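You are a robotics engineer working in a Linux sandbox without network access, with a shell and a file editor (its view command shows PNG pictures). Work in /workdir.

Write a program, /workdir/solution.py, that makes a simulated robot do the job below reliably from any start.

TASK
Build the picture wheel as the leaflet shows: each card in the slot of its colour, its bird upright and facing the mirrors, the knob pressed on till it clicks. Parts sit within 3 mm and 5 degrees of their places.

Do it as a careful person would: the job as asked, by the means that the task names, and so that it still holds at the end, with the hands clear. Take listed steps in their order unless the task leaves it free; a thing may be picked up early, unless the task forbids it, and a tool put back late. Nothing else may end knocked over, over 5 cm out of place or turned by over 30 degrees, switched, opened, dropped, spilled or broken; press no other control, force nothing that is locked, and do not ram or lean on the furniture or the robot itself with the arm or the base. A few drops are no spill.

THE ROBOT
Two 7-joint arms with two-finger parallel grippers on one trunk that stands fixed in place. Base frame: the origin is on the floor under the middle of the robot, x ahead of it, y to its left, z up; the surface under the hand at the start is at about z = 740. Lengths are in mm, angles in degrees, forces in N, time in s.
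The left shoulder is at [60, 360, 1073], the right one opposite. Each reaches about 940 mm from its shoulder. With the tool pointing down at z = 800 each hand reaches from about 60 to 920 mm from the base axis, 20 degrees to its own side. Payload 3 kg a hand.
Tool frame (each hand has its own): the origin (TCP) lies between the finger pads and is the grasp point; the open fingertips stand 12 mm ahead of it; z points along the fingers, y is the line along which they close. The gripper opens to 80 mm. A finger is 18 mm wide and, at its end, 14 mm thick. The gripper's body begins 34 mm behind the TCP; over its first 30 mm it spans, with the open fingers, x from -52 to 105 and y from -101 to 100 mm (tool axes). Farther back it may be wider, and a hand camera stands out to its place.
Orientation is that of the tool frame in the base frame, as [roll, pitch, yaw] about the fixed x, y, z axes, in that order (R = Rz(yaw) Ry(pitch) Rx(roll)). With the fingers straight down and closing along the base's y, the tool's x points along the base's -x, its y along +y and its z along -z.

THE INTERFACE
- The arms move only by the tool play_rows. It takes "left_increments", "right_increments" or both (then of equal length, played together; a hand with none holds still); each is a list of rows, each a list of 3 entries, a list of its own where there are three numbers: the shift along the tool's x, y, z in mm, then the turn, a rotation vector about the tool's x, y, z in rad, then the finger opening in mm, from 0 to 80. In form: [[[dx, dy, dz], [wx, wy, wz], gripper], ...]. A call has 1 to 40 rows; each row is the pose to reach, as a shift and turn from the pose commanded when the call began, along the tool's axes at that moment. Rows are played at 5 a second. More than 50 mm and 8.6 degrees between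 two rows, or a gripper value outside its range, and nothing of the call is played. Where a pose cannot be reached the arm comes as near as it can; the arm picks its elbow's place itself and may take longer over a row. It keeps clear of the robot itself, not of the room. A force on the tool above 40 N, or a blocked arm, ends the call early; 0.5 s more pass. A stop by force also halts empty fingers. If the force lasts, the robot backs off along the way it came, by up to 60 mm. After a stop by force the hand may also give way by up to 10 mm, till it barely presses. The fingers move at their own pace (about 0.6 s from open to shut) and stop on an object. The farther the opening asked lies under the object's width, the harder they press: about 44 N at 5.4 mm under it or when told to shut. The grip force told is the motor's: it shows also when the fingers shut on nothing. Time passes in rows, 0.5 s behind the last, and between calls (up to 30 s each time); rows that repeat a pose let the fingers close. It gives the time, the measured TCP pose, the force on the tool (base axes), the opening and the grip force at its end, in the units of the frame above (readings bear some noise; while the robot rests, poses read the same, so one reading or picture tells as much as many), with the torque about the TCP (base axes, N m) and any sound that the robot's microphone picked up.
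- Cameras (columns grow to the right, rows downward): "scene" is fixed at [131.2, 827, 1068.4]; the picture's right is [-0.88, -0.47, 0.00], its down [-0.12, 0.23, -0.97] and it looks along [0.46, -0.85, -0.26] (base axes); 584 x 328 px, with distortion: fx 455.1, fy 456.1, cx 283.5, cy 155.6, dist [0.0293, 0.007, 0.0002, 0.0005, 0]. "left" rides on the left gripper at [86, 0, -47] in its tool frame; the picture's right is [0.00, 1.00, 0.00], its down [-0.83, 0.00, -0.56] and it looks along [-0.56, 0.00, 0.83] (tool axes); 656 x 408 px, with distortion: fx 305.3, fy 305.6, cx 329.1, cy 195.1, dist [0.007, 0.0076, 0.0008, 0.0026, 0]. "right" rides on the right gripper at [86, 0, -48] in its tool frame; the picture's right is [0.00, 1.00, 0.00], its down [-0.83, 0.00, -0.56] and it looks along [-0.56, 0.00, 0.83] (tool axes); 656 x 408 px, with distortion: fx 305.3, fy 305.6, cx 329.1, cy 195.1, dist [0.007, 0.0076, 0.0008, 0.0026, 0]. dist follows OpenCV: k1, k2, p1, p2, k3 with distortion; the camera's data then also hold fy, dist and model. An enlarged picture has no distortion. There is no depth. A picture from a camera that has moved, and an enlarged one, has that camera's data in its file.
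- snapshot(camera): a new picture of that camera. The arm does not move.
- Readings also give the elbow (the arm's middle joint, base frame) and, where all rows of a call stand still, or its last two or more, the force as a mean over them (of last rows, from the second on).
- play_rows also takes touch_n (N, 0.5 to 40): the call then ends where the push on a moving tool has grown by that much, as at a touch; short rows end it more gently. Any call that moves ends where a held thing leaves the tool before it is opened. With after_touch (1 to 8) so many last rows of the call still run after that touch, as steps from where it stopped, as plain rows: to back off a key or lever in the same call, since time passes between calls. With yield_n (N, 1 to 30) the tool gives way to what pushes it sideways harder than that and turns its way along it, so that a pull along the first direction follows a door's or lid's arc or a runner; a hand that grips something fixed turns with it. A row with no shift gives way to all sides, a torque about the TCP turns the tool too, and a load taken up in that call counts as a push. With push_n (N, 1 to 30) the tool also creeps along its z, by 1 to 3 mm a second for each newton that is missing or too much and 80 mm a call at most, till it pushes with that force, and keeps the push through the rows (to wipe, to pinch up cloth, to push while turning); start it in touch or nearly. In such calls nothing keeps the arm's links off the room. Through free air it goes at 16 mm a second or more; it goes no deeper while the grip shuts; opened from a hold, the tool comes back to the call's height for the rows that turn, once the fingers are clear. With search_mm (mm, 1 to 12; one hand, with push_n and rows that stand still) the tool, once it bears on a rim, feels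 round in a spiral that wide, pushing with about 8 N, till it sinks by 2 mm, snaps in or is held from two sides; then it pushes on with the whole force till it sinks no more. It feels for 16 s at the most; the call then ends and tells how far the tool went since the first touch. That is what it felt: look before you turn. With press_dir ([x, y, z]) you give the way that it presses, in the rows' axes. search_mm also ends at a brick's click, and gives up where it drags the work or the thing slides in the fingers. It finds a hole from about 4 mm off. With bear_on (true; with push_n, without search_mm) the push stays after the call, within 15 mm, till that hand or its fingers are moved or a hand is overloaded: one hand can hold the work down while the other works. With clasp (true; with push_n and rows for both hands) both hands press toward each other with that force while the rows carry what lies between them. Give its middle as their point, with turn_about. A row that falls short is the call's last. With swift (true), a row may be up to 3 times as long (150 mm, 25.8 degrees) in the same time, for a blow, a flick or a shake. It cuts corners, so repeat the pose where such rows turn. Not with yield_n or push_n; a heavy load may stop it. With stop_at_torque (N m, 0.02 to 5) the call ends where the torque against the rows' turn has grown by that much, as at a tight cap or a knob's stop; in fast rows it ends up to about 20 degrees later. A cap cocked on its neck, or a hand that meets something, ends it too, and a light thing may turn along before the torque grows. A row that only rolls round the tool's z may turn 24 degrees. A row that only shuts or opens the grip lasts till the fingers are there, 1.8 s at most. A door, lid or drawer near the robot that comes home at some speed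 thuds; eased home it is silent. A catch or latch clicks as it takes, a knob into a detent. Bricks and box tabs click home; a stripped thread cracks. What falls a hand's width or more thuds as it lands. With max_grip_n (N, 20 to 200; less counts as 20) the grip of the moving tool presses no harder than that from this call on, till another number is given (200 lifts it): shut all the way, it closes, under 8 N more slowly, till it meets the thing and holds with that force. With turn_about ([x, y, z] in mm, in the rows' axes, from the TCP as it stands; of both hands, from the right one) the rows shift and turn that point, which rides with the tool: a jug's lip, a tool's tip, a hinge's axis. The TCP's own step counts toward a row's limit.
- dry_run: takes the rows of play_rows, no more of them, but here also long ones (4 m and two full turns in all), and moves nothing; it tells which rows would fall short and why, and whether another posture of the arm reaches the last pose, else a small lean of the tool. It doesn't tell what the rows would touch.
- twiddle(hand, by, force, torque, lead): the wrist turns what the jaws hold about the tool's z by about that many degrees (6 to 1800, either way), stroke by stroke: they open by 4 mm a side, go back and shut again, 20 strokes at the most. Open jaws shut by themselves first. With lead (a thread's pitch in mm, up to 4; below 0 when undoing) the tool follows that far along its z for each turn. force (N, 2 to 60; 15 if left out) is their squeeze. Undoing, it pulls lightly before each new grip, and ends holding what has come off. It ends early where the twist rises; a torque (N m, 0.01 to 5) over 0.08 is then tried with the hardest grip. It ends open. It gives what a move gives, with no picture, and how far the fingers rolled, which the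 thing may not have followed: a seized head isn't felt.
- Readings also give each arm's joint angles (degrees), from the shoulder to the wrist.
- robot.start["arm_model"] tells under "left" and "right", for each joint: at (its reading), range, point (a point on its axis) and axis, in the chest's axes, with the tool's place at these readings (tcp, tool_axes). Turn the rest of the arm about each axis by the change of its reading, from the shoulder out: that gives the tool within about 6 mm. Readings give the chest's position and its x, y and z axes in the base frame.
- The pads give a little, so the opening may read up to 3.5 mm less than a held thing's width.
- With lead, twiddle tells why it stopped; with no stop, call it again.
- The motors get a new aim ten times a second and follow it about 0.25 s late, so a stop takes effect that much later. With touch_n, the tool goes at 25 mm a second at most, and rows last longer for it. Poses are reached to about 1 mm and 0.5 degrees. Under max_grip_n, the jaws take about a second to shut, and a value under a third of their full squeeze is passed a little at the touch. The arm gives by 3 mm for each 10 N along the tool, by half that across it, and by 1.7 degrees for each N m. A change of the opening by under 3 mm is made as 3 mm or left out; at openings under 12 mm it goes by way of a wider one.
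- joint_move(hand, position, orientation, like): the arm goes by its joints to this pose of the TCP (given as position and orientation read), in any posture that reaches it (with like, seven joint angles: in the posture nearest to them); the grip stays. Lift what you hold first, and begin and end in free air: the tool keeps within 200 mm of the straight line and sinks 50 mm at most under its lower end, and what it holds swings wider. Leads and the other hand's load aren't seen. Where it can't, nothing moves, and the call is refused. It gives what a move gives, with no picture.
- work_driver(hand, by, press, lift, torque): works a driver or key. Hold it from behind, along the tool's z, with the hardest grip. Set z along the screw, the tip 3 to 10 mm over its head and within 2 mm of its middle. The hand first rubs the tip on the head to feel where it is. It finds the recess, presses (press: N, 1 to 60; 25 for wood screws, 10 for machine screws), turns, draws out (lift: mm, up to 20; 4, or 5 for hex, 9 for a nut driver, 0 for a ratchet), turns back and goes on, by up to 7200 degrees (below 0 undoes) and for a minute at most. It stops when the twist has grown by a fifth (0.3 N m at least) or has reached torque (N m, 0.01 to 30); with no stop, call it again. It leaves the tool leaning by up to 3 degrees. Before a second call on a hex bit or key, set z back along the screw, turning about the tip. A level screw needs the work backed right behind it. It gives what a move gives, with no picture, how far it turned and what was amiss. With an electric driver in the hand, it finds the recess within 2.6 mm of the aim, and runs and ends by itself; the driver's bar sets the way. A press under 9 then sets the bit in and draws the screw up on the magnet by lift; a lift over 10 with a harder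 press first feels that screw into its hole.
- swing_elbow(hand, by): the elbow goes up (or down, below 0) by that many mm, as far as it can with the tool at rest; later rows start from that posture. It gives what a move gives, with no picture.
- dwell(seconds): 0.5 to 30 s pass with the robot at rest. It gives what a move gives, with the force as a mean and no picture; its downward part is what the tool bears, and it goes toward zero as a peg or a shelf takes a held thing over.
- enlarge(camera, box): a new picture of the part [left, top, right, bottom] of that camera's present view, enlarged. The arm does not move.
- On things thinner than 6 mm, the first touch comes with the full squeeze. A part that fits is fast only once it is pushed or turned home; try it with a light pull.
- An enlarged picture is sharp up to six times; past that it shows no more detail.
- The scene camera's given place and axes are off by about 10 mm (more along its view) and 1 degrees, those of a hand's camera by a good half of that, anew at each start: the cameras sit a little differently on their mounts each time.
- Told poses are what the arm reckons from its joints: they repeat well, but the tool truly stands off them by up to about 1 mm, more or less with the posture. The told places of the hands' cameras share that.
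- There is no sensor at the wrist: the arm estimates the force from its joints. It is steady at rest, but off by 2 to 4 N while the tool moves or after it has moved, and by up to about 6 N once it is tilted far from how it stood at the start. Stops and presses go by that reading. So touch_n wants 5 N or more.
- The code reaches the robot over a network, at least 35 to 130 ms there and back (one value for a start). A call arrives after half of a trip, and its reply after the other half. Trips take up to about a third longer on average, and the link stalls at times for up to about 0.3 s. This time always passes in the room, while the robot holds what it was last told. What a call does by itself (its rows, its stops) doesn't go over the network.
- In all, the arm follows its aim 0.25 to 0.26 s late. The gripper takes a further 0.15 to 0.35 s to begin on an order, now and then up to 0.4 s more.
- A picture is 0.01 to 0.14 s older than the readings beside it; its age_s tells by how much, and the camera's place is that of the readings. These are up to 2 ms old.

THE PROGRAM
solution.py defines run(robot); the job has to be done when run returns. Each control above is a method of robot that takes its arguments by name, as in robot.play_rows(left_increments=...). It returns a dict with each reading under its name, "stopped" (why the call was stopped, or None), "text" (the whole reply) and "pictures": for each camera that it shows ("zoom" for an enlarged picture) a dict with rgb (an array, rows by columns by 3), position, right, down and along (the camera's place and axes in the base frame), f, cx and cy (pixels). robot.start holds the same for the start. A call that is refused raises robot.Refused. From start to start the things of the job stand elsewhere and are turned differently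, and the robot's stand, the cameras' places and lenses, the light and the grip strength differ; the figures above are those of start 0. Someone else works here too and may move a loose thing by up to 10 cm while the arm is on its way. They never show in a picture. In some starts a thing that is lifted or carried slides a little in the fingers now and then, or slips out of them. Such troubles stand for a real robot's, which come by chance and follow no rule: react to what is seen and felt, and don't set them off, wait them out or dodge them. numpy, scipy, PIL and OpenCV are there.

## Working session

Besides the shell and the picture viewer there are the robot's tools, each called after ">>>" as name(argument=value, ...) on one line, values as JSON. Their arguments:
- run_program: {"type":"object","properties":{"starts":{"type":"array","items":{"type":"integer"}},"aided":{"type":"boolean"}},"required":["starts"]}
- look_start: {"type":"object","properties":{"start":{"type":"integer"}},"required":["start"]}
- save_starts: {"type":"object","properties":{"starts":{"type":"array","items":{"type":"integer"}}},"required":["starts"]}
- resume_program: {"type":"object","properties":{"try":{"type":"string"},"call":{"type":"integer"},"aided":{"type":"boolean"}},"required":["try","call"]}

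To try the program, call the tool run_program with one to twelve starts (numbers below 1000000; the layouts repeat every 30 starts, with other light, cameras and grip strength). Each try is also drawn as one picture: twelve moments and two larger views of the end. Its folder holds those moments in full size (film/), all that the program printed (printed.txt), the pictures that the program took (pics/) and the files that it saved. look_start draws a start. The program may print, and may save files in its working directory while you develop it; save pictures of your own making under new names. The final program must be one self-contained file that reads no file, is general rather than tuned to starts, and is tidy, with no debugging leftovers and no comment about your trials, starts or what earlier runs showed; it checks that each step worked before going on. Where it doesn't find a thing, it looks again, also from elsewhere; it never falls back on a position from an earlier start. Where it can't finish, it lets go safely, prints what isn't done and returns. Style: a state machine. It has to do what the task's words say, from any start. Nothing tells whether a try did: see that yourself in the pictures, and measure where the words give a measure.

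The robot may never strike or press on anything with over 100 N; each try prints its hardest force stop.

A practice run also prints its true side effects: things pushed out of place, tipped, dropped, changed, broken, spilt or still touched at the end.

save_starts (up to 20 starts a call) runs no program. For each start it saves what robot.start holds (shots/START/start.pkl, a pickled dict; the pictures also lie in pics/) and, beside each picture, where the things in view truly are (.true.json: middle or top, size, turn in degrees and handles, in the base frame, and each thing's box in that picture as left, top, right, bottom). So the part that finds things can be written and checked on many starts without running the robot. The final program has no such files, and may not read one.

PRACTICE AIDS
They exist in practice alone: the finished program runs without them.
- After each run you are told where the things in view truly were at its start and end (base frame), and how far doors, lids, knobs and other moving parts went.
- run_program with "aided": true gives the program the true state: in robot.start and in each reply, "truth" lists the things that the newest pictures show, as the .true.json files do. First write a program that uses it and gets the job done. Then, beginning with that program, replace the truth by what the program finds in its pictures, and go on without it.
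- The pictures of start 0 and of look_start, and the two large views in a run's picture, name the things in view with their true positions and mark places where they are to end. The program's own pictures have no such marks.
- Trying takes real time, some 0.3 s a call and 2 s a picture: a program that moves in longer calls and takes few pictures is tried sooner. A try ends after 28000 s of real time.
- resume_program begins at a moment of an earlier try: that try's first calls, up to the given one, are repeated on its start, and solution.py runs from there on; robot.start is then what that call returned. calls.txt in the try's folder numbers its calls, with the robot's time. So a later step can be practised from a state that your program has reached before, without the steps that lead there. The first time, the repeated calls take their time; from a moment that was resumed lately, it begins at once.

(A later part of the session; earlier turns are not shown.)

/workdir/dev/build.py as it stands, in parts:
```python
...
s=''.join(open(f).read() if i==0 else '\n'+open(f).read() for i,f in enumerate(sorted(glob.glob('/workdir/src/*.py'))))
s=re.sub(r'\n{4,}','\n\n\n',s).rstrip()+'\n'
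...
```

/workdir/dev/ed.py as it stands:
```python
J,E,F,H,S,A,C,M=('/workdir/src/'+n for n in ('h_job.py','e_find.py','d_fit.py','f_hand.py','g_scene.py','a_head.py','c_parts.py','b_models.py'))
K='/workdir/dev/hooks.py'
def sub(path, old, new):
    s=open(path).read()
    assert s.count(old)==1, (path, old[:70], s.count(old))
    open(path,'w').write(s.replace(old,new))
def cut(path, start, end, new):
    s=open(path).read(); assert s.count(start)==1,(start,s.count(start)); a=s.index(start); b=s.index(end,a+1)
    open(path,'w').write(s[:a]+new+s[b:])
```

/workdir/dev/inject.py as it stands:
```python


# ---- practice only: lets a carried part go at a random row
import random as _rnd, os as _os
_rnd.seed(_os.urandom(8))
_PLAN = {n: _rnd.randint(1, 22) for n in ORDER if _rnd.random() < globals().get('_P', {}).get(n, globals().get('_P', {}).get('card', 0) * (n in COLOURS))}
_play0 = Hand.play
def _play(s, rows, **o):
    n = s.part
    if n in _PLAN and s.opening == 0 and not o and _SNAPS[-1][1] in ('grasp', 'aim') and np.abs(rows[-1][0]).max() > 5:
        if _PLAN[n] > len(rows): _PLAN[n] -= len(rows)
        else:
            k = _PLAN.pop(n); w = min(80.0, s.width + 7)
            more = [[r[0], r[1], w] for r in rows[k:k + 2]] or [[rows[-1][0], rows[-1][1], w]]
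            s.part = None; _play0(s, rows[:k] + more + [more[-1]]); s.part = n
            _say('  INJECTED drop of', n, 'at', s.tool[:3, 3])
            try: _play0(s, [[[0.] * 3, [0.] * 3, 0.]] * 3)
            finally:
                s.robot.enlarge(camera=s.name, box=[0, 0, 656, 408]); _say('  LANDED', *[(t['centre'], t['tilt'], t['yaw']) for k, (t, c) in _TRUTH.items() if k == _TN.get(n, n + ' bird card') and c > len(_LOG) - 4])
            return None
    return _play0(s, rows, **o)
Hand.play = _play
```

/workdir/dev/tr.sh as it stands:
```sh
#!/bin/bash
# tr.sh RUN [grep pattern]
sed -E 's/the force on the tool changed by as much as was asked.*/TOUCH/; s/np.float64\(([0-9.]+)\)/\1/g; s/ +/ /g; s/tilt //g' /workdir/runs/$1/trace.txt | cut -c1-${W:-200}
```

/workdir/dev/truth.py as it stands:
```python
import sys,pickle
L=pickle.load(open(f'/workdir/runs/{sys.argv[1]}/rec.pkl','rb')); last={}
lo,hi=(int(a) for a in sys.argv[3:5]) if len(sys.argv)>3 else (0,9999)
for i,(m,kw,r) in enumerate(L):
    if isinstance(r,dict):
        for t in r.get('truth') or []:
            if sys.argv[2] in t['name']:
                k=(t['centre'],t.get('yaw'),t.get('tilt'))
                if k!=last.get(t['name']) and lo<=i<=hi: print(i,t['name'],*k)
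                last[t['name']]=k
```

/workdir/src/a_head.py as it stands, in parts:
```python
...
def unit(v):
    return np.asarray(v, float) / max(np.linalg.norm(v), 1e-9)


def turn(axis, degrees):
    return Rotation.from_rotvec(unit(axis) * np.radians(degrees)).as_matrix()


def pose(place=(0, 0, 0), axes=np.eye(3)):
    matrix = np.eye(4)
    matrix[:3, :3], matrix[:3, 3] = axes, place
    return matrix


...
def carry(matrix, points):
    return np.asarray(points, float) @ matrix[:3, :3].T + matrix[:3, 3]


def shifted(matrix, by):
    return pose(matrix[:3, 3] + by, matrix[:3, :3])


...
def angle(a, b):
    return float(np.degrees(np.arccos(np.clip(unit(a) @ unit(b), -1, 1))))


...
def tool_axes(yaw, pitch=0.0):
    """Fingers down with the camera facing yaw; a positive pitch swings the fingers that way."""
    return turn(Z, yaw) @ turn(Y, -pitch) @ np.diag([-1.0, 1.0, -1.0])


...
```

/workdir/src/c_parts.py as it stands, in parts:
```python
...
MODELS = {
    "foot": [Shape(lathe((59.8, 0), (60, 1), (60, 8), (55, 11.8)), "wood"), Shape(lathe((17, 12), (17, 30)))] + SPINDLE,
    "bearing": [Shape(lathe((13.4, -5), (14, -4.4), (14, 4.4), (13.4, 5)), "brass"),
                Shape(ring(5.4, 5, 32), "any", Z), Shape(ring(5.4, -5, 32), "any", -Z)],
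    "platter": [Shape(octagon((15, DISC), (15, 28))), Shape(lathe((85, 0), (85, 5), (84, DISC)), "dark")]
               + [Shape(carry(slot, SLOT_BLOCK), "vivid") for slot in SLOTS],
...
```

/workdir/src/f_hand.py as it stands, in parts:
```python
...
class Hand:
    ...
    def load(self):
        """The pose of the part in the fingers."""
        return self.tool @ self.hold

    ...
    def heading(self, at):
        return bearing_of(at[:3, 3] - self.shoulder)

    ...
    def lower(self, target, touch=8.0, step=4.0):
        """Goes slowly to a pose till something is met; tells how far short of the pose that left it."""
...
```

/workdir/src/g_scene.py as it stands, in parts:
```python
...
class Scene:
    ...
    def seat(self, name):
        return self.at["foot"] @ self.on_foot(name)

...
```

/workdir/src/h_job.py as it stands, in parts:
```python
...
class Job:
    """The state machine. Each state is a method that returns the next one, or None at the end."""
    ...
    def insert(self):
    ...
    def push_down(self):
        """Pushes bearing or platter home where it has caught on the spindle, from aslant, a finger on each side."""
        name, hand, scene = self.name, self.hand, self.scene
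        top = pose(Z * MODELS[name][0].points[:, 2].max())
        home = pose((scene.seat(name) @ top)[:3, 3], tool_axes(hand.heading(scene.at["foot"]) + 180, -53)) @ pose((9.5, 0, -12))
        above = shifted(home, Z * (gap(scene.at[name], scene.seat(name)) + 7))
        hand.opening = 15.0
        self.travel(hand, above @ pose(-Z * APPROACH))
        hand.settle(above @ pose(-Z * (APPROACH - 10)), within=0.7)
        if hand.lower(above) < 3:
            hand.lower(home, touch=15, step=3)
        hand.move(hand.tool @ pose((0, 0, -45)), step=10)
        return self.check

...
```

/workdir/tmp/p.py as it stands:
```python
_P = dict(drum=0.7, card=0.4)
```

View /workdir/tmp/a.png

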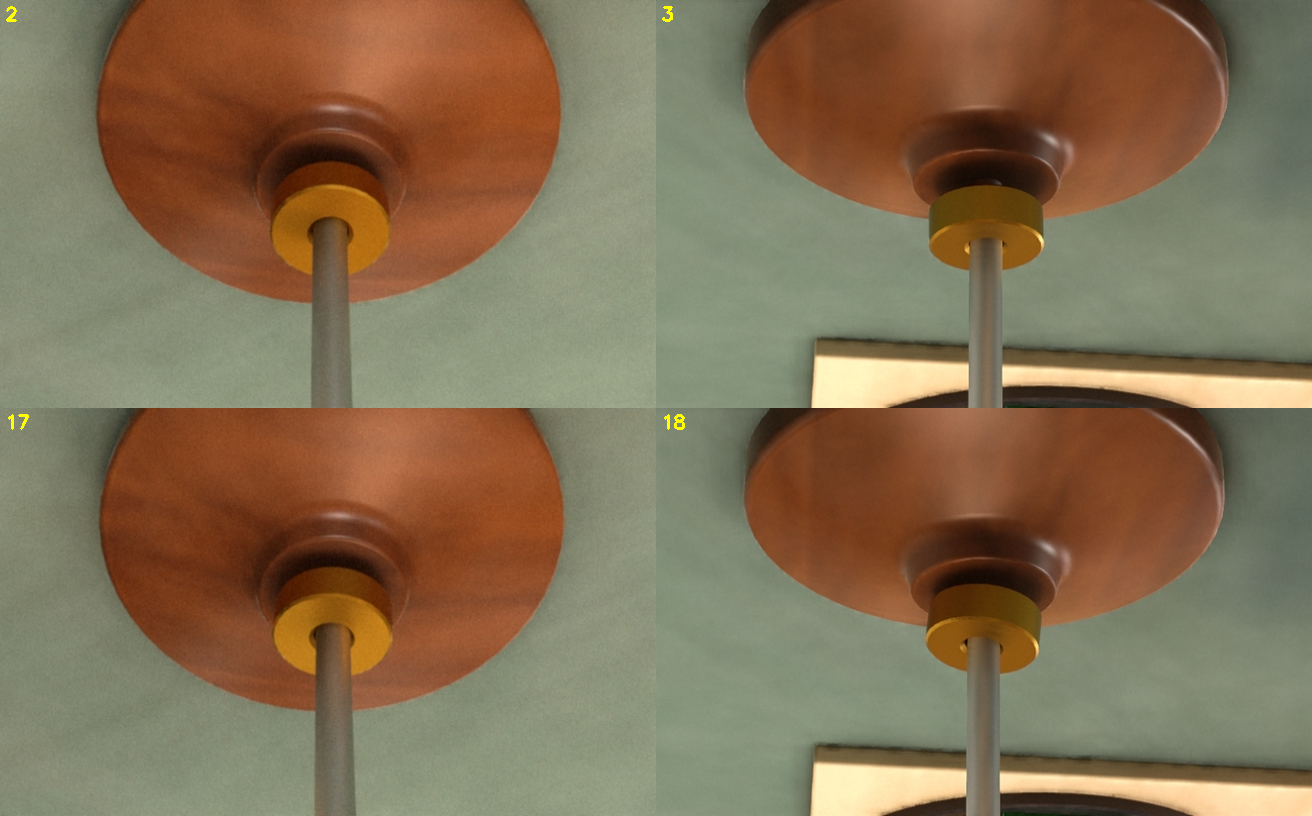

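```bash
cd /workdir && cat > tmp/e10.py <<'EOF'
import sys; sys.path.insert(0,'/workdir/dev')
from ed import *
cut(J,'''        top = pose(Z * MODELS[name][0].points[:, 2].max())''','''        above = shifted(home''','''        top = carry(scene.seat(name), Z * MODELS[name][0].points[:, 2].max())
        high_side = -25 * scene.at[name][:3, 2] * (1, 1, 0)
        home = pose(top + high_side, tool_axes(hand.heading(scene.at["foot"]) + 180, -53)) @ pose((8.3, 0, -13.6))
''')
sub(J,"hand.lower(home, touch=15, step=3)","hand.lower(shifted(home, -Z * 3), touch=20, step=2)")
EOF
python tmp/e10.py; cat > tmp/stop.py <<'EOF'


_ns = Job.next_step
Job.next_step = lambda s: None if globals().get('_STOP', 'knob') in s.scene.built or s.tries.get(globals().get('_STOP'), 0) > 4 else _ns(s)
EOF
echo "_STOP='bearing'; MOST_TRIES=5" > tmp/p.py; python dev/build.py 025_start26@60@check tmp/p.py tmp/stop.py
```

```text
resume at (60, 'check')
1915 lines
```

>>> resume_program(try="025_start26", call=60, aided=true)

```text
start 26: the program ran to its end; ended at 131 s after 15 calls; force stops 0; side effects: none; picture: runs/029_start26/film.png
truly, at the start (base frame, mm): walnut wheel foot middle [572.0, 44.0, 799.0], turned 82.0 degrees; brass bearing middle [420.0, 341.0, 753.0], turned -98.0 degrees; slotted platter middle [554.0, 322.0, 762.0], turned -53.0 degrees; mirror drum middle [590.0, -185.0, 779.0], turned -135.0 degrees; red bird card middle [520.0, -192.0, 774.0], turned -90.0 degrees; orange bird card middle [450.0, -246.0, 774.0], turned -90.0 degrees; yellow bird card middle [520.0, -300.0, 774.0], turned -90.0 degrees; green bird card middle [450.0, -138.0, 774.0], turned -90.0 degrees; teal bird card middle [450.0, -300.0, 774.0], turned -90.0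 degrees; blue bird card middle [520.0, -246.0, 774.0], turned -90.0 degrees; purple bird card middle [450.0, -192.0, 774.0], turned -90.0 degrees; pink bird card middle [520.0, -138.0, 774.0], turned -90.0 degrees; ball knob middle [395.0, -342.0, 751.0], turned -120.0 degrees; picture wheel leaflet middle [841.0, 136.0, 873.0], turned -100.0 degrees; bird card board middle [545.0, -219.0, 748.0], turned -90.0 degrees
truly, at the end (base frame, mm): walnut wheel foot middle [572.0, 44.0, 799.0], turned 82.0 degrees; brass bearing middle [572.0, 44.0, 775.0], turned -67.0 degrees; slotted platter middle [554.0, 322.0, 762.0], turned -53.0 degrees; mirror drum middle [590.0, -185.0, 779.0], turned -135.0 degrees; red bird card middle [520.0, -192.0, 774.0], turned -90.0 degrees; yellow bird card middle [520.0, -300.0, 774.0], turned -90.0 degrees; green bird card middle [450.0, -138.0, 774.0], turned -90.0 degrees; blue bird card middle [520.0, -246.0, 774.0], turned -90.0 degrees; purple bird card middle [450.0, -192.0, 774.0], turned -90.0 degrees; pink bird card middle [520.0, -138.0, 774.0], turned -90.0 degrees; ball knob middle [395.0, -342.0, 751.0], turned -120.0 degrees; bird card board middle [545.0, -219.0, 748.0], turned -90.0 degrees; platter board middle [519.0, 327.0, 750.0], turned -98.0 degrees; picture wheel leaflet middle [841.0, 136.0, 873.0], turned -100.0 degrees
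bearing: it does not sit right
calls 16 clock 130.7 cpu 0
```

```bash
cd /workdir && W=190 dev/tr.sh 029_start26 | grep -v elbow | head -32; python dev/truth.py 029_start26 bearing | head -20
```

```text
[check bearing] #0 t=0
 at seat bearing q 0.97 off [-0.2 0.6 6.2] lean 0.9 yaw -0.6 ERR [ 0.4 -0.5 -1.6] 1/1 
[push_down bearing] #3 t=103
 lower left -0.4 F [-3.6, -0.5, -0.1]
 lower left 2.9 F [-2.7, -1.2, 9.3]
[check bearing] #9 t=119
 at seat bearing q 0.88 off [-0.3 1. -0.6] lean 0.3 yaw -1.3 ERR [ 0.4 -0.2 -1.3] 0/0 
0 brass bearing [572.0, 44.0, 782.0] -69.0 1
8 brass bearing [572.0, 44.0, 775.0] -68.0 0
9 brass bearing [572.0, 44.0, 775.0] -67.0 0
```

```bash
cd /workdir; echo "_P = dict(drum=0.6, card=0.3); MOST_TRIES = 7" > tmp/p.py; python dev/build.py tmp/p.py dev/inject.py
```

```text
1930 lines
```

>>> run_program(starts=[22,23,24,25,28,29,0,2], aided=true)

```text
start 22: the program ran to its end; ended at 768 s after 472 calls; force stops 0; side effects: none; picture: runs/030_start22/film.png
truly, at the start (base frame, mm): walnut wheel foot middle [579.0, -29.0, 799.0], turned -31.0 degrees; brass bearing middle [523.0, 278.0, 753.0], turned -95.0 degrees; slotted platter middle [673.0, 217.0, 762.0], turned -54.0 degrees; mirror drum middle [738.0, -145.0, 771.0], turned 96.0 degrees; red bird card middle [616.0, -291.0, 774.0], turned -95.0 degrees; orange bird card middle [542.0, -340.0, 774.0], turned -95.0 degrees; yellow bird card middle [608.0, -399.0, 774.0], turned -95.0 degrees; green bird card middle [551.0, -232.0, 774.0], turned -95.0 degrees; teal bird card middle [538.0, -393.0, 774.0], turned -95.0 degrees; blue bird card middle [612.0, -345.0, 774.0], turned -95.0 degrees; purple bird card middle [547.0, -286.0, 774.0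], turned -95.0 degrees; pink bird card middle [621.0, -238.0, 774.0], turned -95.0 degrees; ball knob middle [572.0, -368.0, 759.0], turned 100.0 degrees; bird card board middle [639.0, -320.0, 748.0], turned -95.0 degrees; platter board middle [638.0, 222.0, 750.0], turned -99.0 degrees
truly, at the end (base frame, mm): walnut wheel foot middle [579.0, -29.0, 799.0], turned -31.0 degrees; brass bearing middle [579.0, -29.0, 775.0], turned -3.0 degrees; slotted platter middle [579.0, -29.0, 794.0], turned -155.0 degrees; mirror drum middle [579.0, -29.0, 817.0], turned 24.0 degrees; red bird card middle [609.0, -93.0, 812.0], turned -155.0 degrees; orange bird card middle [555.0, -95.0, 812.0], turned 160.0 degrees; yellow bird card middle [515.0, -59.0, 812.0], turned 115.0 degrees; green bird card middle [513.0, -6.0, 812.0], turned 70.0 degrees; teal bird card middle [550.0, 34.0, 812.0], turned 25.0 degrees; blue bird card middle [603.0, 36.0, 812.0], turned -20.0 degrees; purple bird card middle [643.0, 0.0, 812.0], turned -65.0 degrees; pink bird card middle [645.0, -54.0, 812.0], turned -110.0 degrees; ball knob middle [579.0, -29.0, 861.0], turned 70.0 degrees; bird card board middle [639.0, -320.0, 748.0], turned -95.0 degrees; platter board middle [638.0, 222.0, 750.0], turned -99.0 degrees
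bearing: it does not sit right
drum: the drum slipped out of the fingers
drum: the drum is not on the wheel
The picture wheel is built.
calls 473 clock 768.3 cpu 43

start 23: the program ran to its end; ended at 421 s after 271 calls; force stops 0; side effects: prax red is still touched; picture: runs/030_start23/film.png
truly, at the start (base frame, mm): walnut wheel foot middle [379.0, 49.0, 799.0], turned -115.0 degrees; brass bearing middle [376.0, 344.0, 753.0], turned -86.0 degrees; slotted platter middle [511.0, 352.0, 762.0], turned -41.0 degrees; mirror drum middle [526.0, -92.0, 777.0], turned 157.0 degrees; red bird card middle [463.0, -188.0, 774.0], turned -92.0 degrees; orange bird card middle [391.0, -239.0, 774.0], turned -92.0 degrees; yellow bird card middle [459.0, -295.0, 774.0], turned -92.0 degrees; green bird card middle [395.0, -131.0, 774.0], turned -92.0 degrees; teal bird card middle [389.0, -293.0, 774.0], turned -92.0 degrees; blue bird card middle [461.0, -241.0, 774.0], turned -92.0 degrees; purple bird card middle [393.0, -185.0, 774.0], turned -92.0 degrees; pink bird card middle [465.0, -134.0, 774.0], turned -92.0 degrees; ball knob middle [546.0, -265.0, 759.0], turned -17.0 degrees; picture wheel leaflet middle [816.0, 168.0, 873.0], turned -98.0 degrees; bird card board middle [487.0, -216.0, 748.0], turned -92.0 degrees; platter board middle [476.0, 350.0, 750.0], turned -86.0 degrees
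truly, at the end (base frame, mm): walnut wheel foot middle [379.0, 49.0, 799.0], turned -115.0 degrees; slotted platter middle [379.0, 49.0, 794.0], turned -23.0 degrees; mirror drum middle [379.0, 49.0, 817.0], turned -158.0 degrees; red bird card middle [390.0, 392.0, 1017.0], turned 90.0 degrees; orange bird card middle [391.0, -239.0, 774.0], turned -92.0 degrees; yellow bird card middle [459.0, -295.0, 774.0], turned -92.0 degrees; green bird card middle [395.0, -131.0, 774.0], turned -92.0 degrees; teal bird card middle [389.0, -293.0, 774.0], turned -92.0 degrees; blue bird card middle [461.0, -241.0, 774.0], turned -92.0 degrees; purple bird card middle [393.0, -185.0, 774.0], turned -92.0 degrees; pink bird card middle [465.0, -134.0, 774.0], turned -92.0 degrees; ball knob middle [546.0, -265.0, 759.0], turned -17.0 degrees; bird card board middle [487.0, -216.0, 748.0], turned -92.0 degrees; platter board middle [476.0, 350.0, 750.0], turned -86.0 degrees
drum: the drum slipped out of the fingers
red: the red slipped out of the fingers
red: the red is not on the wheel
red: the picture of the red card does not show
red: the picture of the red card does not show
red: the picture of the red card does not show
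red: the picture of the red card does not show
red: the picture of the red card does not show
red: the left hand did not get where it should
red: the left hand did not get where it should
Not done: red, orange, yellow, green, teal, blue, purple, pink, knob
calls 272 clock 420.9 cpu 25

start 24: the program ran to its end; ended at 832 s after 501 calls; force stops 0; side effects: none; picture: runs/030_start24/film.png
truly, at the start (base frame, mm): walnut wheel foot middle [507.0, -45.0, 799.0], turned 88.0 degrees; brass bearing middle [447.0, 294.0, 753.0], turned -96.0 degrees; slotted platter middle [581.0, 280.0, 762.0], turned -51.0 degrees; mirror drum middle [642.0, -184.0, 779.0], turned -15.0 degrees; red bird card middle [495.0, -239.0, 774.0], turned -88.0 degrees; orange bird card middle [427.0, -296.0, 774.0], turned -88.0 degrees; yellow bird card middle [499.0, -347.0, 774.0], turned -88.0 degrees; green bird card middle [423.0, -188.0, 774.0], turned -88.0 degrees; teal bird card middle [429.0, -350.0, 774.0], turned -88.0 degrees; blue bird card middle [497.0, -293.0, 774.0], turned -88.0 degrees; purple bird card middle [425.0, -242.0, 774.0], turned -88.0 degrees; pink bird card middle [493.0, -185.0, 774.0], turned -88.0 degrees; ball knob middle [552.0, -352.0, 759.0], turned -3.0 degrees; bird card board middle [521.0, -265.0, 748.0], turned -88.0 degrees; picture wheel leaflet middle [862.0, 29.0, 873.0], turned -85.0 degrees; platter board middle [547.0, 284.0, 750.0], turned -96.0 degrees
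truly, at the end (base frame, mm): walnut wheel foot middle [507.0, -44.0, 799.0], turned 88.0 degrees; slotted platter middle [507.0, -44.0, 794.0], turned -156.0 degrees; mirror drum middle [507.0, -44.0, 817.0], turned 67.0 degrees; red bird card middle [536.0, -108.0, 812.0], turned -155.0 degrees; orange bird card middle [482.0, -110.0, 812.0], turned 159.0 degrees; yellow bird card middle [443.0, -73.0, 812.0], turned 114.0 degrees; green bird card middle [441.0, -20.0, 812.0], turned 69.0 degrees; teal bird card middle [478.0, 19.0, 812.0], turned 24.0 degrees; blue bird card middle [532.0, 21.0, 812.0], turned -20.0 degrees; purple bird card middle [571.0, -15.0, 812.0], turned -66.0 degrees; pink bird card middle [572.0, -69.0, 812.0], turned -110.0 degrees; ball knob middle [507.0, -44.0, 861.0], turned -101.0 degrees; platter board middle [547.0, 284.0, 750.0], turned -96.0 degrees; bird card board middle [520.0, -265.0, 748.0], turned -88.0 degrees
drum: the drum slipped out of the fingers
teal: the teal slipped out of the fingers
teal: the teal does not lie in the fingers as it should
The picture wheel is built.
calls 502 clock 832.0 cpu 49

start 25: the program ran to its end; ended at 430 s after 268 calls; force stops 0; side effects: none; picture: runs/030_start25/film.png
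truly, at the start (base frame, mm): walnut wheel foot middle [411.0, 96.0, 799.0], turned -163.0 degrees; brass bearing middle [388.0, 305.0, 753.0], turned -82.0 degrees; slotted platter middle [522.0, 324.0, 762.0], turned -37.0 degrees; mirror drum middle [595.0, -189.0, 779.0], turned -98.0 degrees; red bird card middle [470.0, -187.0, 774.0], turned -98.0 degrees; orange bird card middle [393.0, -231.0, 774.0], turned -98.0 degrees; yellow bird card middle [455.0, -294.0, 774.0], turned -98.0 degrees; green bird card middle [408.0, -124.0, 774.0], turned -98.0 degrees; teal bird card middle [386.0, -285.0, 774.0], turned -98.0 degrees; blue bird card middle [463.0, -241.0, 774.0], turned -98.0 degrees; purple bird card middle [401.0, -178.0, 774.0], turned -98.0 degrees; pink bird card middle [477.0, -134.0, 774.0], turned -98.0 degrees; ball knob middle [491.0, -318.0, 759.0], turned 33.0 degrees; bird card board middle [491.0, -218.0, 748.0], turned -98.0 degrees; picture wheel leaflet middle [809.0, 27.0, 873.0], turned -103.0 degrees; platter board middle [487.0, 319.0, 750.0], turned -82.0 degrees
truly, at the end (base frame, mm): walnut wheel foot middle [413.0, 98.0, 799.0], turned -162.0 degrees; brass bearing middle [414.0, 98.0, 775.0], turned -36.0 degrees; slotted platter middle [413.0, 98.0, 794.0], turned -21.0 degrees; mirror drum middle [413.0, 98.0, 817.0], turned 70.0 degrees; red bird card middle [437.0, 161.0, 812.0], turned -21.0 degrees; orange bird card middle [403.0, -414.0, 741.0], turned 92.0 degrees; yellow bird card middle [453.0, -294.0, 774.0], turned -98.0 degrees; green bird card middle [408.0, -124.0, 774.0], turned -98.0 degrees; teal bird card middle [386.0, -285.0, 774.0], turned -98.0 degrees; blue bird card middle [463.0, -241.0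, 774.0], turned -98.0 degrees; purple bird card middle [401.0, -178.0, 774.0], turned -98.0 degrees; pink bird card middle [477.0, -134.0, 774.0], turned -98.0 degrees; ball knob middle [491.0, -318.0, 759.0], turned 33.0 degrees; platter board middle [487.0, 319.0, 750.0], turned -82.0 degrees; bird card board middle [491.0, -218.0, 748.0], turned -98.0 degrees
drum: the drum slipped out of the fingers
orange: the orange slipped out of the fingers
orange: the orange is not on the wheel
orange: the picture of the orange card does not show
orange: the picture of the orange card does not show
orange: the picture of the orange card does not show
orange: the picture of the orange card does not show
orange: the picture of the orange card does not show
Not done: orange, yellow, green, teal, blue, purple, pink, knob
calls 269 clock 430.4 cpu 25

start 28: the program ran to its end; ended at 676 s after 433 calls; force stops 0; side effects: none; picture: runs/030_start28/film.png
truly, at the start (base frame, mm): walnut wheel foot middle [437.0, 39.0, 799.0], turned 23.0 degrees; brass bearing middle [397.0, 344.0, 753.0], turned -87.0 degrees; slotted platter middle [532.0, 351.0, 762.0], turned -42.0 degrees; mirror drum middle [554.0, -113.0, 779.0], turned -86.0 degrees; red bird card middle [465.0, -178.0, 774.0], turned -91.0 degrees; orange bird card middle [394.0, -231.0, 774.0], turned -91.0 degrees; yellow bird card middle [464.0, -286.0, 774.0], turned -91.0 degrees; green bird card middle [396.0, -123.0, 774.0], turned -91.0 degrees; teal bird card middle [394.0, -285.0, 774.0], turned -91.0 degrees; blue bird card middle [464.0, -232.0, 774.0], turned -91.0 degrees; purple bird card middle [395.0, -177.0, 774.0], turned -91.0 degrees; pink bird card middle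 [466.0, -124.0, 774.0], turned -91.0 degrees; ball knob middle [589.0, -329.0, 751.0], turned 163.0 degrees; bird card board middle [490.0, -205.0, 748.0], turned -91.0 degrees; picture wheel leaflet middle [812.0, -50.0, 873.0], turned -70.0 degrees; platter board middle [497.0, 349.0, 750.0], turned -87.0 degrees
truly, at the end (base frame, mm): walnut wheel foot middle [437.0, 40.0, 799.0], turned 23.0 degrees; brass bearing middle [438.0, 40.0, 775.0], turned -1.0 degrees; slotted platter middle [437.0, 40.0, 794.0], turned -154.0 degrees; mirror drum middle [437.0, 40.0, 817.0], turned 114.0 degrees; red bird card middle [469.0, -23.0, 812.0], turned -154.0 degrees; orange bird card middle [415.0, -26.0, 812.0], turned 161.0 degrees; yellow bird card middle [375.0, 9.0, 812.0], turned 116.0 degrees; green bird card middle [371.0, 62.0, 812.0], turned 71.0 degrees; teal bird card middle [407.0, 103.0, 812.0], turned 26.0 degrees; blue bird card middle [460.0, 106.0, 812.0], turned -19.0 degrees; purple bird card middle [500.0, 71.0, 812.0], turned -64.0 degrees; pink bird card middle [504.0, 17.0, 812.0], turned -109.0 degrees; ball knob middle [437.0, 40.0, 861.0], turned -125.0 degrees; platter board middle [497.0, 349.0, 750.0], turned -87.0 degrees; bird card board middle [490.0, -205.0, 748.0], turned -91.0 degrees
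blue: the blue slipped out of the fingers
The picture wheel is built.
calls 434 clock 675.8 cpu 34

start 29: the program ran to its end; ended at 843 s after 516 calls; force stops 0; side effects: none; picture: runs/030_start29/film.png
truly, at the start (base frame, mm): walnut wheel foot middle [517.0, 66.0, 799.0], turned 9.0 degrees; brass bearing middle [363.0, 305.0, 753.0], turned -152.0 degrees; slotted platter middle [525.0, 317.0, 762.0], turned -39.0 degrees; mirror drum middle [497.0, -97.0, 777.0], turned 106.0 degrees; red bird card middle [426.0, -189.0, 774.0], turned -94.0 degrees; orange bird card middle [353.0, -239.0, 774.0], turned -94.0 degrees; yellow bird card middle [420.0, -297.0, 774.0], turned -94.0 degrees; green bird card middle [360.0, -131.0, 774.0], turned -94.0 degrees; teal bird card middle [350.0, -292.0, 774.0], turned -94.0 degrees; blue bird card middle [423.0, -243.0, 774.0], turned -94.0 degrees; purple bird card middle [357.0, -185.0, 774.0], turned -94.0 degrees; pink bird card middle [430.0, -135.0, 774.0], turned -94.0 degrees; ball knob middle [623.0, -202.0, 751.0], turned -93.0 degrees; bird card board middle [450.0, -218.0, 748.0], turned -94.0 degrees; platter board middle [490.0, 314.0, 750.0], turned -84.0 degrees
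truly, at the end (base frame, mm): walnut wheel foot middle [515.0, 67.0, 799.0], turned 9.0 degrees; brass bearing middle [515.0, 67.0, 775.0], turned -106.0 degrees; slotted platter middle [515.0, 67.0, 794.0], turned -156.0 degrees; mirror drum middle [515.0, 67.0, 817.0], turned -67.0 degrees; red bird card middle [544.0, 3.0, 812.0], turned -156.0 degrees; orange bird card middle [490.0, 1.0, 812.0], turned 159.0 degrees; yellow bird card middle [451.0, 38.0, 812.0], turned 114.0 degrees; green bird card middle [449.0, 91.0, 812.0], turned 69.0 degrees; teal bird card middle [486.0, 130.0, 812.0], turned 24.0 degrees; blue bird card middle [540.0, 132.0, 812.0], turned -21.0 degrees; purple bird card middle [579.0, 95.0, 812.0], turned -66.0 degrees; pink bird card middle [580.0, 42.0, 812.0], turned -111.0 degrees; ball knob middle [515.0, 67.0, 861.0], turned -174.0 degrees; platter board middle [490.0, 314.0, 750.0], turned -84.0 degrees; bird card board middle [448.0, -217.0, 748.0], turned -94.0 degrees
orange: the orange slipped out of the fingers
orange: the orange is not on the wheel
green: the green slipped out of the fingers
The picture wheel is built.
calls 517 clock 843.4 cpu 52

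start 0: the program ran to its end; ended at 537 s after 330 calls; force stops 5, the hardest at 86 N; side effects: none; picture: runs/030_start0/film.png
truly, at the start (base frame, mm): walnut wheel foot middle [531.0, 58.0, 799.0], turned 46.0 degrees; brass bearing middle [464.0, 347.0, 753.0], turned -64.0 degrees; slotted platter middle [625.0, 348.0, 762.0], turned -46.0 degrees; mirror drum middle [623.0, -138.0, 779.0], turned -11.0 degrees; red bird card middle [551.0, -157.0, 774.0], turned -84.0 degrees; orange bird card middle [487.0, -218.0, 774.0], turned -84.0 degrees; yellow bird card middle [562.0, -264.0, 774.0], turned -84.0 degrees; green bird card middle [476.0, -110.0, 774.0], turned -84.0 degrees; teal bird card middle [492.0, -271.0, 774.0], turned -84.0 degrees; blue bird card middle [556.0, -211.0, 774.0], turned -84.0 degrees; purple bird card middle [481.0, -164.0, 774.0], turned -84.0 degrees; pink bird card middle [545.0, -103.0, 774.0], turned -84.0 degrees; ball knob middle [389.0, -161.0, 751.0], turned 48.0 degrees; platter board middle [590.0, 349.0, 750.0], turned -91.0 degrees; bird card board middle [578.0, -181.0, 748.0], turned -84.0 degrees
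truly, at the end (base frame, mm): walnut wheel foot middle [531.0, 58.0, 799.0], turned 46.0 degrees; brass bearing middle [532.0, 58.0, 775.0], turned -29.0 degrees; slotted platter middle [531.0, 58.0, 794.0], turned -156.0 degrees; mirror drum middle [531.0, 58.0, 817.0], turned 158.0 degrees; red bird card middle [560.0, -6.0, 812.0], turned -156.0 degrees; orange bird card middle [507.0, -7.0, 812.0], turned 159.0 degrees; yellow bird card middle [468.0, 29.0, 812.0], turned 114.0 degrees; green bird card middle [466.0, 82.0, 812.0], turned 69.0 degrees; teal bird card middle [503.0, 122.0, 812.0], turned 24.0 degrees; blue bird card middle [556.0, 124.0, 812.0], turned -21.0 degrees; purple bird card middle [571.0, -53.0, 747.0], turned -154.0 degrees; pink bird card middle [544.0, -103.0, 774.0], turned -84.0 degrees; ball knob middle [389.0, -161.0, 751.0], turned 48.0 degrees; platter board middle [590.0, 349.0, 750.0], turned -91.0 degrees; bird card board middle [577.0, -181.0, 748.0], turned -84.0 degrees
purple: the purple slipped out of the fingers
purple: the purple is not on the wheel
purple: the right hand did not get where it should
purple: the right hand did not get where it should
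purple: the right hand did not get where it should
purple: the right hand did not get where it should
purple: the right hand did not get where it should
Not done: purple, pink, knob
calls 331 clock 537.1 cpu 22

start 2: the program ran to its end; ended at 279 s after 142 calls; force stops 0; side effects: none; picture: runs/030_start2/film.png
truly, at the start (base frame, mm): walnut wheel foot middle [454.0, 73.0, 799.0], turned 107.0 degrees; brass bearing middle [451.0, 318.0, 753.0], turned -44.0 degrees; slotted platter middle [615.0, 326.0, 762.0], turned -47.0 degrees; mirror drum middle [694.0, -70.0, 775.0], turned -140.0 degrees; red bird card middle [567.0, -186.0, 774.0], turned -91.0 degrees; orange bird card middle [496.0, -239.0, 774.0], turned -91.0 degrees; yellow bird card middle [565.0, -294.0, 774.0], turned -91.0 degrees; green bird card middle [497.0, -131.0, 774.0], turned -91.0 degrees; teal bird card middle [495.0, -293.0, 774.0], turned -91.0 degrees; blue bird card middle [566.0, -240.0, 774.0], turned -91.0 degrees; purple bird card middle [497.0, -185.0, 774.0], turned -91.0 degrees; pink bird card middle [567.0, -132.0, 774.0], turned -91.0 degrees; ball knob middle [717.0, -301.0, 759.0], turned -5.0 degrees; bird card board middle [591.0, -213.0, 748.0], turned -91.0 degrees; platter board middle [580.0, 327.0, 750.0], turned -92.0 degrees
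truly, at the end (base frame, mm): walnut wheel foot middle [455.0, 74.0, 799.0], turned 107.0 degrees; brass bearing middle [455.0, 74.0, 782.0], turned 46.0 degrees; slotted platter middle [615.0, 326.0, 762.0], turned -47.0 degrees; mirror drum middle [694.0, -70.0, 775.0], turned -140.0 degrees; red bird card middle [567.0, -186.0, 774.0], turned -91.0 degrees; orange bird card middle [496.0, -239.0, 774.0], turned -91.0 degrees; yellow bird card middle [565.0, -294.0, 774.0], turned -91.0 degrees; green bird card middle [497.0, -131.0, 774.0], turned -91.0 degrees; teal bird card middle [495.0, -293.0, 774.0], turned -91.0 degrees; blue bird card middle [566.0, -240.0, 774.0], turned -91.0 degrees; purple bird card middle [497.0, -185.0, 774.0], turned -91.0 degrees; pink bird card middle [567.0, -132.0, 774.0], turned -91.0 degrees; ball knob middle [717.0, -301.0, 759.0], turned -5.0 degrees; platter board middle [580.0, 327.0, 750.0], turned -92.0 degrees; bird card board middle [591.0, -213.0, 748.0], turned -91.0 degrees
bearing: it does not sit right
bearing: it does not sit right
bearing: it does not sit right
bearing: the left hand did not get where it should
bearing: the fingers met something on their way to the bearing
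bearing: the fingers met something on their way to the bearing
bearing: the fingers met something on their way to the bearing
Not done: bearing, platter, drum, red, orange, yellow, green, teal, blue, purple, pink, knob
calls 143 clock 278.7 cpu 22
```

```bash
cd /workdir; W=190 dev/tr.sh 030_start2 | sed -n '/grasp bearing/,$p' | head -50; python dev/truth.py 030_start2 bearing | tail -12;  W=190 dev/tr.sh 030_start22 | sed -n '/aim bearing/,/locate platter/p'
```

```text
[grasp bearing] #40 t=72
 grasp at left [451.1 318.9 760.2] yaw -100 lean 1 cost 0
 lower left -0.0 F [-0.8, -1.9, 4.1]
 took left 26.7 [-0.8, -2.6, 5.8] [8.8, 20.1, -1.6, 154.6, 3.0, 5.1, -96.1]
[aim bearing] #49 t=85
 load moved 0.8 hold [ 0.2 -0.5 7.9] lean 0.3 REL [-0.3 -0.9 0.2] q [0.99, 0.96]
[insert bearing] #53 t=93
 lower left -0.3 F [-0.8, -0.4, 2.4]
[check bearing] #60 t=103
 at seat bearing q 0.93 off [-0.2 0.3 6.8] lean 2.2 yaw -4.2 ERR [ 0.4 1.6 -1.3] 2/2 
[push_down bearing] #63 t=104
 #65 left [426.3, 92.8, 833.5] F [0.4, -0.3, 2.1] w 14.7 left hand out of reach, approached as far as the arm can: row 14 (row 14: joint 5 at its end (1 is at the shoulder); short by 5.0 mm 
 #66 left [426.9, 93.3, 832.8] F [-1.4, -1.6, 3.7] w 14.7 left hand out of reach, approached as far as the arm can: row 1 (row 1: joint 5 at its end (1 is at the shoulder); short by 4.0 mm a
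 #67 left [431.6, 90.2, 828.1] F [-0.4, -0.2, 2.2] w 14.7 left hand out of reach, approached as far as the arm can: row 2 (row 2: joint 5 at its end (1 is at the shoulder); short by 6.0 mm a
 #68 left [431.8, 89.6, 827.3] F [0.1, 0.4, 1.8] w 14.7 left hand out of reach, approached as far as the arm can: row 1 (row 1: joint 5 at its end (1 is at the shoulder); short by 5.0 mm and
 #69 left [432.1, 89.5, 827.2] F [-0.3, -1.5, 1.9] w 14.7 left hand out of reach, approached as far as the arm can: row 1 (row 1: joint 5 at its end (1 is at the shoulder); short by 4.0 mm a
 #70 left [433.0, 89.5, 825.8] F [0.6, -0.4, 2.2] w 14.7 left hand out of reach, approached as far as the arm can: row 1 (row 1: joint 5 at its end (1 is at the shoulder); short by 4.0 mm an
 #71 left [436.2, 86.6, 823.3] F [0.0, -0.3, 1.7] w 14.7 left hand out of reach, approached as far as the arm can: row 2 (row 2: joint 5 at its end (1 is at the shoulder); short by 3.0 mm an
 lower left 22.6 F [0.0, -0.3, 1.7]
[check bearing] #72 t=123
 elbow left [-59.7, 63.4, 97.4, 143.9, -68.1, 72.6, -133.3] -> [58.3, -7.4, -22.7, 149.6, -4.6, 37.5, -176.4]
 at seat bearing q 0.94 off [-0.3 0.3 6.8] lean 2.2 yaw -3.8 ERR [ 0.4 1.6 -1.4] 2/2 
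[push_down bearing] #78 t=137
 #80 left [426.9, 92.4, 833.3] F [0.1, -0.1, 1.2] w 14.7 left hand out of reach, approached as far as the arm can: row 14 (row 14: joint 5 at its end (1 is at the shoulder); short by 5.0 mm 
 #81 left [426.7, 93.3, 832.2] F [0.0, 0.0, 0.3] w 14.7 left hand out of reach, approached as far as the arm can: row 1 (row 1: joint 5 at its end (1 is at the shoulder); short by 4.0 mm and
 #82 left [428.7, 92.4, 830.7] F [-0.6, 0.6, 2.6] w 14.7 left hand out of reach, approached as far as the arm can: row 1 (row 1: joint 5 at its end (1 is at the shoulder); short by 4.0 mm an
 #83 left [430.2, 90.8, 828.6] F [-0.3, 1.8, 2.9] w 14.7 left hand out of reach, approached as far as the arm can: row 1 (row 1: joint 5 at its end (1 is at the shoulder); short by 7.0 mm an
 #84 left [432.1, 89.1, 826.9] F [0.4, -0.9, 2.3] w 14.7 left hand out of reach, approached as far as the arm can: row 1 (row 1: joint 5 at its end (1 is at the shoulder); short by 5.0 mm an
 #85 left [432.0, 89.3, 826.9] F [0.4, 0.0, 2.5] w 14.7 left hand out of reach, approached as far as the arm can: row 1 (row 1: joint 5 at its end (1 is at the shoulder); short by 5.0 mm and
 #86 left [437.4, 85.8, 823.8] F [0.8, 0.3, 1.5] w 14.7 left hand out of reach, approached as far as the arm can: row 3 (row 3: joint 5 at its end (1 is at the shoulder); short by 4.0 mm and
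 lower left 21.9 F [0.8, 0.3, 1.5]
[check bearing] #87 t=156
 elbow left [-59.8, 60.2, 97.1, 143.7, -66.0, 70.1, -134.7] -> [60.3, -7.5, -24.7, 149.5, -5.7, 37.5, -175.7]
 at seat bearing q 0.58 off [ 0.8 -0.1 4.1] lean 2.5 yaw 3.9 ERR [ 1.5 1.2 -4. ] 2/2 
[push_down bearing] #93 t=170
 #95 left [426.1, 93.5, 833.2] F [0.7, -0.7, 0.8] w 14.7 left hand out of reach, approached as far as the arm can: row 13 (row 13: joint 5 at its end (1 is at the shoulder); short by 7.0 mm 
 #96 left [426.2, 94.2, 831.9] F [0.2, -0.2, 1.4] w 14.7 left hand out of reach, approached as far as the arm can: row 1 (row 1: joint 5 at its end (1 is at the shoulder); short by 6.0 mm an
 TROUBLE the left hand did not get where it should #96 q [0.3]
[recover bearing] #96 t=183
[locate bearing] #96 t=183
 elbow left [-55.7, 60.8, 95.0, 139.5, -66.6, 71.3, -134.6] -> [33.2, -3.4, 2.8, 145.5, 0.2, 37.8, -180.3]
 measure bearing True [454.3 74.3 780.2] ERR [ 0.3 1.3 -1.8] 3/2 q 0.93
[grasp bearing] #103 t=199
 grasp at left [454.3 73.8 791.7] yaw 134 lean 26 cost 75
 grasp at right [454.3 73.8 791.7] yaw 134 lean 26 cost 74
 #110 left [455.0, 70.1, 799.6] F [1.1, -3.0, 0.0] w 41.7 stopped in row 9 (left hand): TOUCH
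 lower left 7.9 F [1.1, -3.0, 0.0]
 TROUBLE the fingers met something on their way to the bearing #110 q [0.72]
[recover bearing] #110 t=217
[locate bearing] #110 t=217
0 brass bearing [451.0, 318.0, 753.0] -44.0 0
49 brass bearing [451.0, 318.0, 778.0] -44.0 0
50 brass bearing [454.0, 73.0, 878.0] 46.0 1
51 brass bearing [455.0, 74.0, 878.0] 46.0 1
54 brass bearing [455.0, 73.0, 867.0] 46.0 0
55 brass bearing [455.0, 74.0, 867.0] 46.0 0
56 brass bearing [454.0, 74.0, 867.0] 45.0 0
57 brass bearing [455.0, 74.0, 866.0] 45.0 0
58 brass bearing [454.0, 74.0, 821.0] 46.0 0
59 brass bearing [454.0, 73.0, 782.0] 46.0 2
111 brass bearing [453.0, 75.0, 782.0] 46.0 2
124 brass bearing [455.0, 74.0, 782.0] 46.0 2
[aim bearing] #46 t=82
 elbow right [16.0, -25.8, -31.9, 146.1, -15.7, 57.4, -4.6] -> [-16.4, -22.1, -0.6, 146.7, -0.5, 55.3, -16.7]
 load moved 0.7 hold [-0.4 -0.5 8.2] lean 0.0 REL [ 0.5 -0.1 -0.3] q [0.98, 0.95]
[insert bearing] #52 t=93
 lower left -0.3 F [-0.8, 0.5, 0.9]
[check bearing] #57 t=101
 at seat bearing q 0.90 off [-0.3 0.4 0.9] lean 4.0 yaw -1.8 ERR [-0.3 -0.1 -0.6] 4/4 
[push_down bearing] #60 t=103
 lower left 0.5 F [-0.8, 2.4, 0.0]
 lower left 3.6 F [-0.5, 3.0, 11.0]
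[check bearing] #66 t=120
 elbow left [-21.9, 41.9, 66.9, 110.5, -45.3, 59.6, -151.2] -> [32.4, 19.5, 4.9, 113.5, -2.2, 47.2, -178.3]
 at seat bearing q 0.89 off [-0.4 0.3 0.7] lean 0.5 yaw 0.2 ERR [-0.5 -0.2 -0.7] 0/0 
[locate platter] #72 t=133
```

```bash
cd /workdir && python - <<'EOF'
import pickle,numpy as np
s=pickle.load(open('shots/0/start.pkl','rb')); m=s['arm_model']['left']
for k,v in m.items(): print(k,v)
L=pickle.load(open('runs/030_start2/rec.pkl','rb'))
for i in (63,64,65): print(L[i][2].get('left_joint angles'),L[i][2].get('left_elbow'),L[i][2].get('left_position'))
print([l for l in L[65][2]['text'].split('\n') if 'reach' in l])
import json,glob
F=[]
for n in range(30):
    for f in glob.glob(f'shots/{n}/pics/*.true.json'):
        t=json.load(open(f)); t=t if isinstance(t,list) else list(t.values())[0]
        c=[x for x in t if 'foot' in x['name']]
        if c: F.append(c[0].get('centre',c[0].get('middle'))[:2]); break
print(np.array(F).astype(int).tolist())
EOF
ls dev
```

```text
at [20.53, -3.53, 5.39, 128.18, 0.39, 55.37, 25.78]
range [[-164.0, 164.0], [-99.0, 99.0], [-164.0, 164.0], [6.0, 174.0], [-164.0, 164.0], [-33.0, 179.0], [-209.0, 119.0]]
point [[60.0, 360.0, 0.0], [60.0, 360.0, 0.0], [41.8, 366.8, 315.4], [115.8, 330.8, 320.5], [442.5, 173.1, 169.9], [442.5, 173.1, 169.9], [521.8, 135.0, 62.9]]
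axis [[0.0, 0.0, -1.0], [0.3506, 0.9365, 0.0], [0.0577, -0.0216, -0.9981], [0.4369, 0.8995, 0.0058], [-0.7413, 0.3564, 0.5688], [0.4334, 0.9012, 0.0002], [0.0005, -0.0004, 1.0]]
slides [False, False, False, False, False, False, False]
tcp [521.7, 135.1, -37.1]
tool_axes [[-1.0, -0.0017, 0.0005], [-0.0017, 1.0, 0.0004], [-0.0005, 0.0004, -1.0]]
None None None
[31.4, 2.9, 13.6, 145.8, -57.4, 41.3, -51.2] [132.2, 292.9, 1385.0] [416.4, 84.5, 896.6]
[-64.8, 76.5, 67.6, 154.6, -163.6, 48.5, -92.7] [263.0, 612.1, 1116.1] [426.3, 92.8, 833.5]
['left hand out of reach, approached as far as the arm can: row 14 (row 14: joint 5 at its end (1 is at the shoulder); short by 5.0 mm and 0.0 degrees)']
base.py
build.py
cols.py
dims.py
dims2.py
ed.py
errs.py
ex1.py
ex2.py
ex3.py
ex4.py
fk.py
hd.py
hooks.py
hues.py
inject.py
joints.py
knob.sh
layouts.py
mont.py
moved.py
pic.py
recall.py
replay.py
sum.py
t_find.py
tr.sh
truth.pyTraceback (most recent call last):
  File "<stdin>", line 12, in <module>
TypeError: 'float' object is not iterable
```

```bash
cd /workdir && cat > tmp/j6.py <<'EOF'
import sys,pickle,glob; sys.path.insert(0,'/workdir/dev')
import build
G={'__name__':'x'}; exec(build.s,G); globals().update({k:v for k,v in G.items() if not k.startswith('__')})
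def bend(at,shoulder):
    arm = carry(at, -Z * 207) - shoulder
    arm = arm - 88 * unit(arm - at[:3, 2] * (arm @ at[:3, 2]))
    L=np.linalg.norm(arm)
    dip=np.degrees(np.arccos(np.clip((L*L+393**2-327**2)/(2*L*393),-1,1)))+12
    above=turn(np.cross(Z,arm),dip-90)@unit(arm)
    return 90-angle(at[:3,2],above),L
R=[];bad=[]
for f in glob.glob('runs/0[23]*/rec.pkl'):
    if int(f[5:8])<24: continue
    for i,(m,kw,r) in enumerate(pickle.load(open(f,'rb'))):
        if isinstance(r,dict) and m!='enlarge':
            for h,s in (('left',1),('right',-1)):
                if h+'_increments' in kw:
                    j=r[h+'_joint angles']; at=pose(r[h+'_position'],Rotation.from_euler('xyz',r[h+'_orientation'],degrees=True).as_matrix())
                    b,L=bend(at,np.array([60,360*s,1073])); R.append((b,L,*j,'out of reach' in r['text']))
R=np.array(R); k=(abs(R[:,4])<20)&(abs(R[:,6])<25)&(R[:,7]<60)
print(k.sum(),np.percentile(R[k,0]+R[k,7],[1,10,50,90,99]))
for lo in range(-20,70,10):
    k=(R[:,0]>=lo)&(R[:,0]<lo+10); print(lo,k.sum(),'unreach',R[k,9].sum(),'|j5|>115',(abs(R[k,6])>115).sum(),'j6<-25',(R[k,7]<-25).sum())
EOF
python tmp/j6.py
```

```text
5537 [-0.2 -0.1  0.1  0.7  2. ]
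-20 757 unreach 14.0 |j5|>115 14 j6<-25 14
-10 210 unreach 8.0 |j5|>115 8 j6<-25 8
0 49 unreach 0.0 |j5|>115 1 j6<-25 1
10 93 unreach 0.0 |j5|>115 6 j6<-25 2
20 40 unreach 0.0 |j5|>115 7 j6<-25 0
30 0 unreach 0.0 |j5|>115 0 j6<-25 0
40 5 unreach 0.0 |j5|>115 5 j6<-25 0
50 63 unreach 0.0 |j5|>115 63 j6<-25 0
60 18 unreach 16.0 |j5|>115 18 j6<-25 0
```

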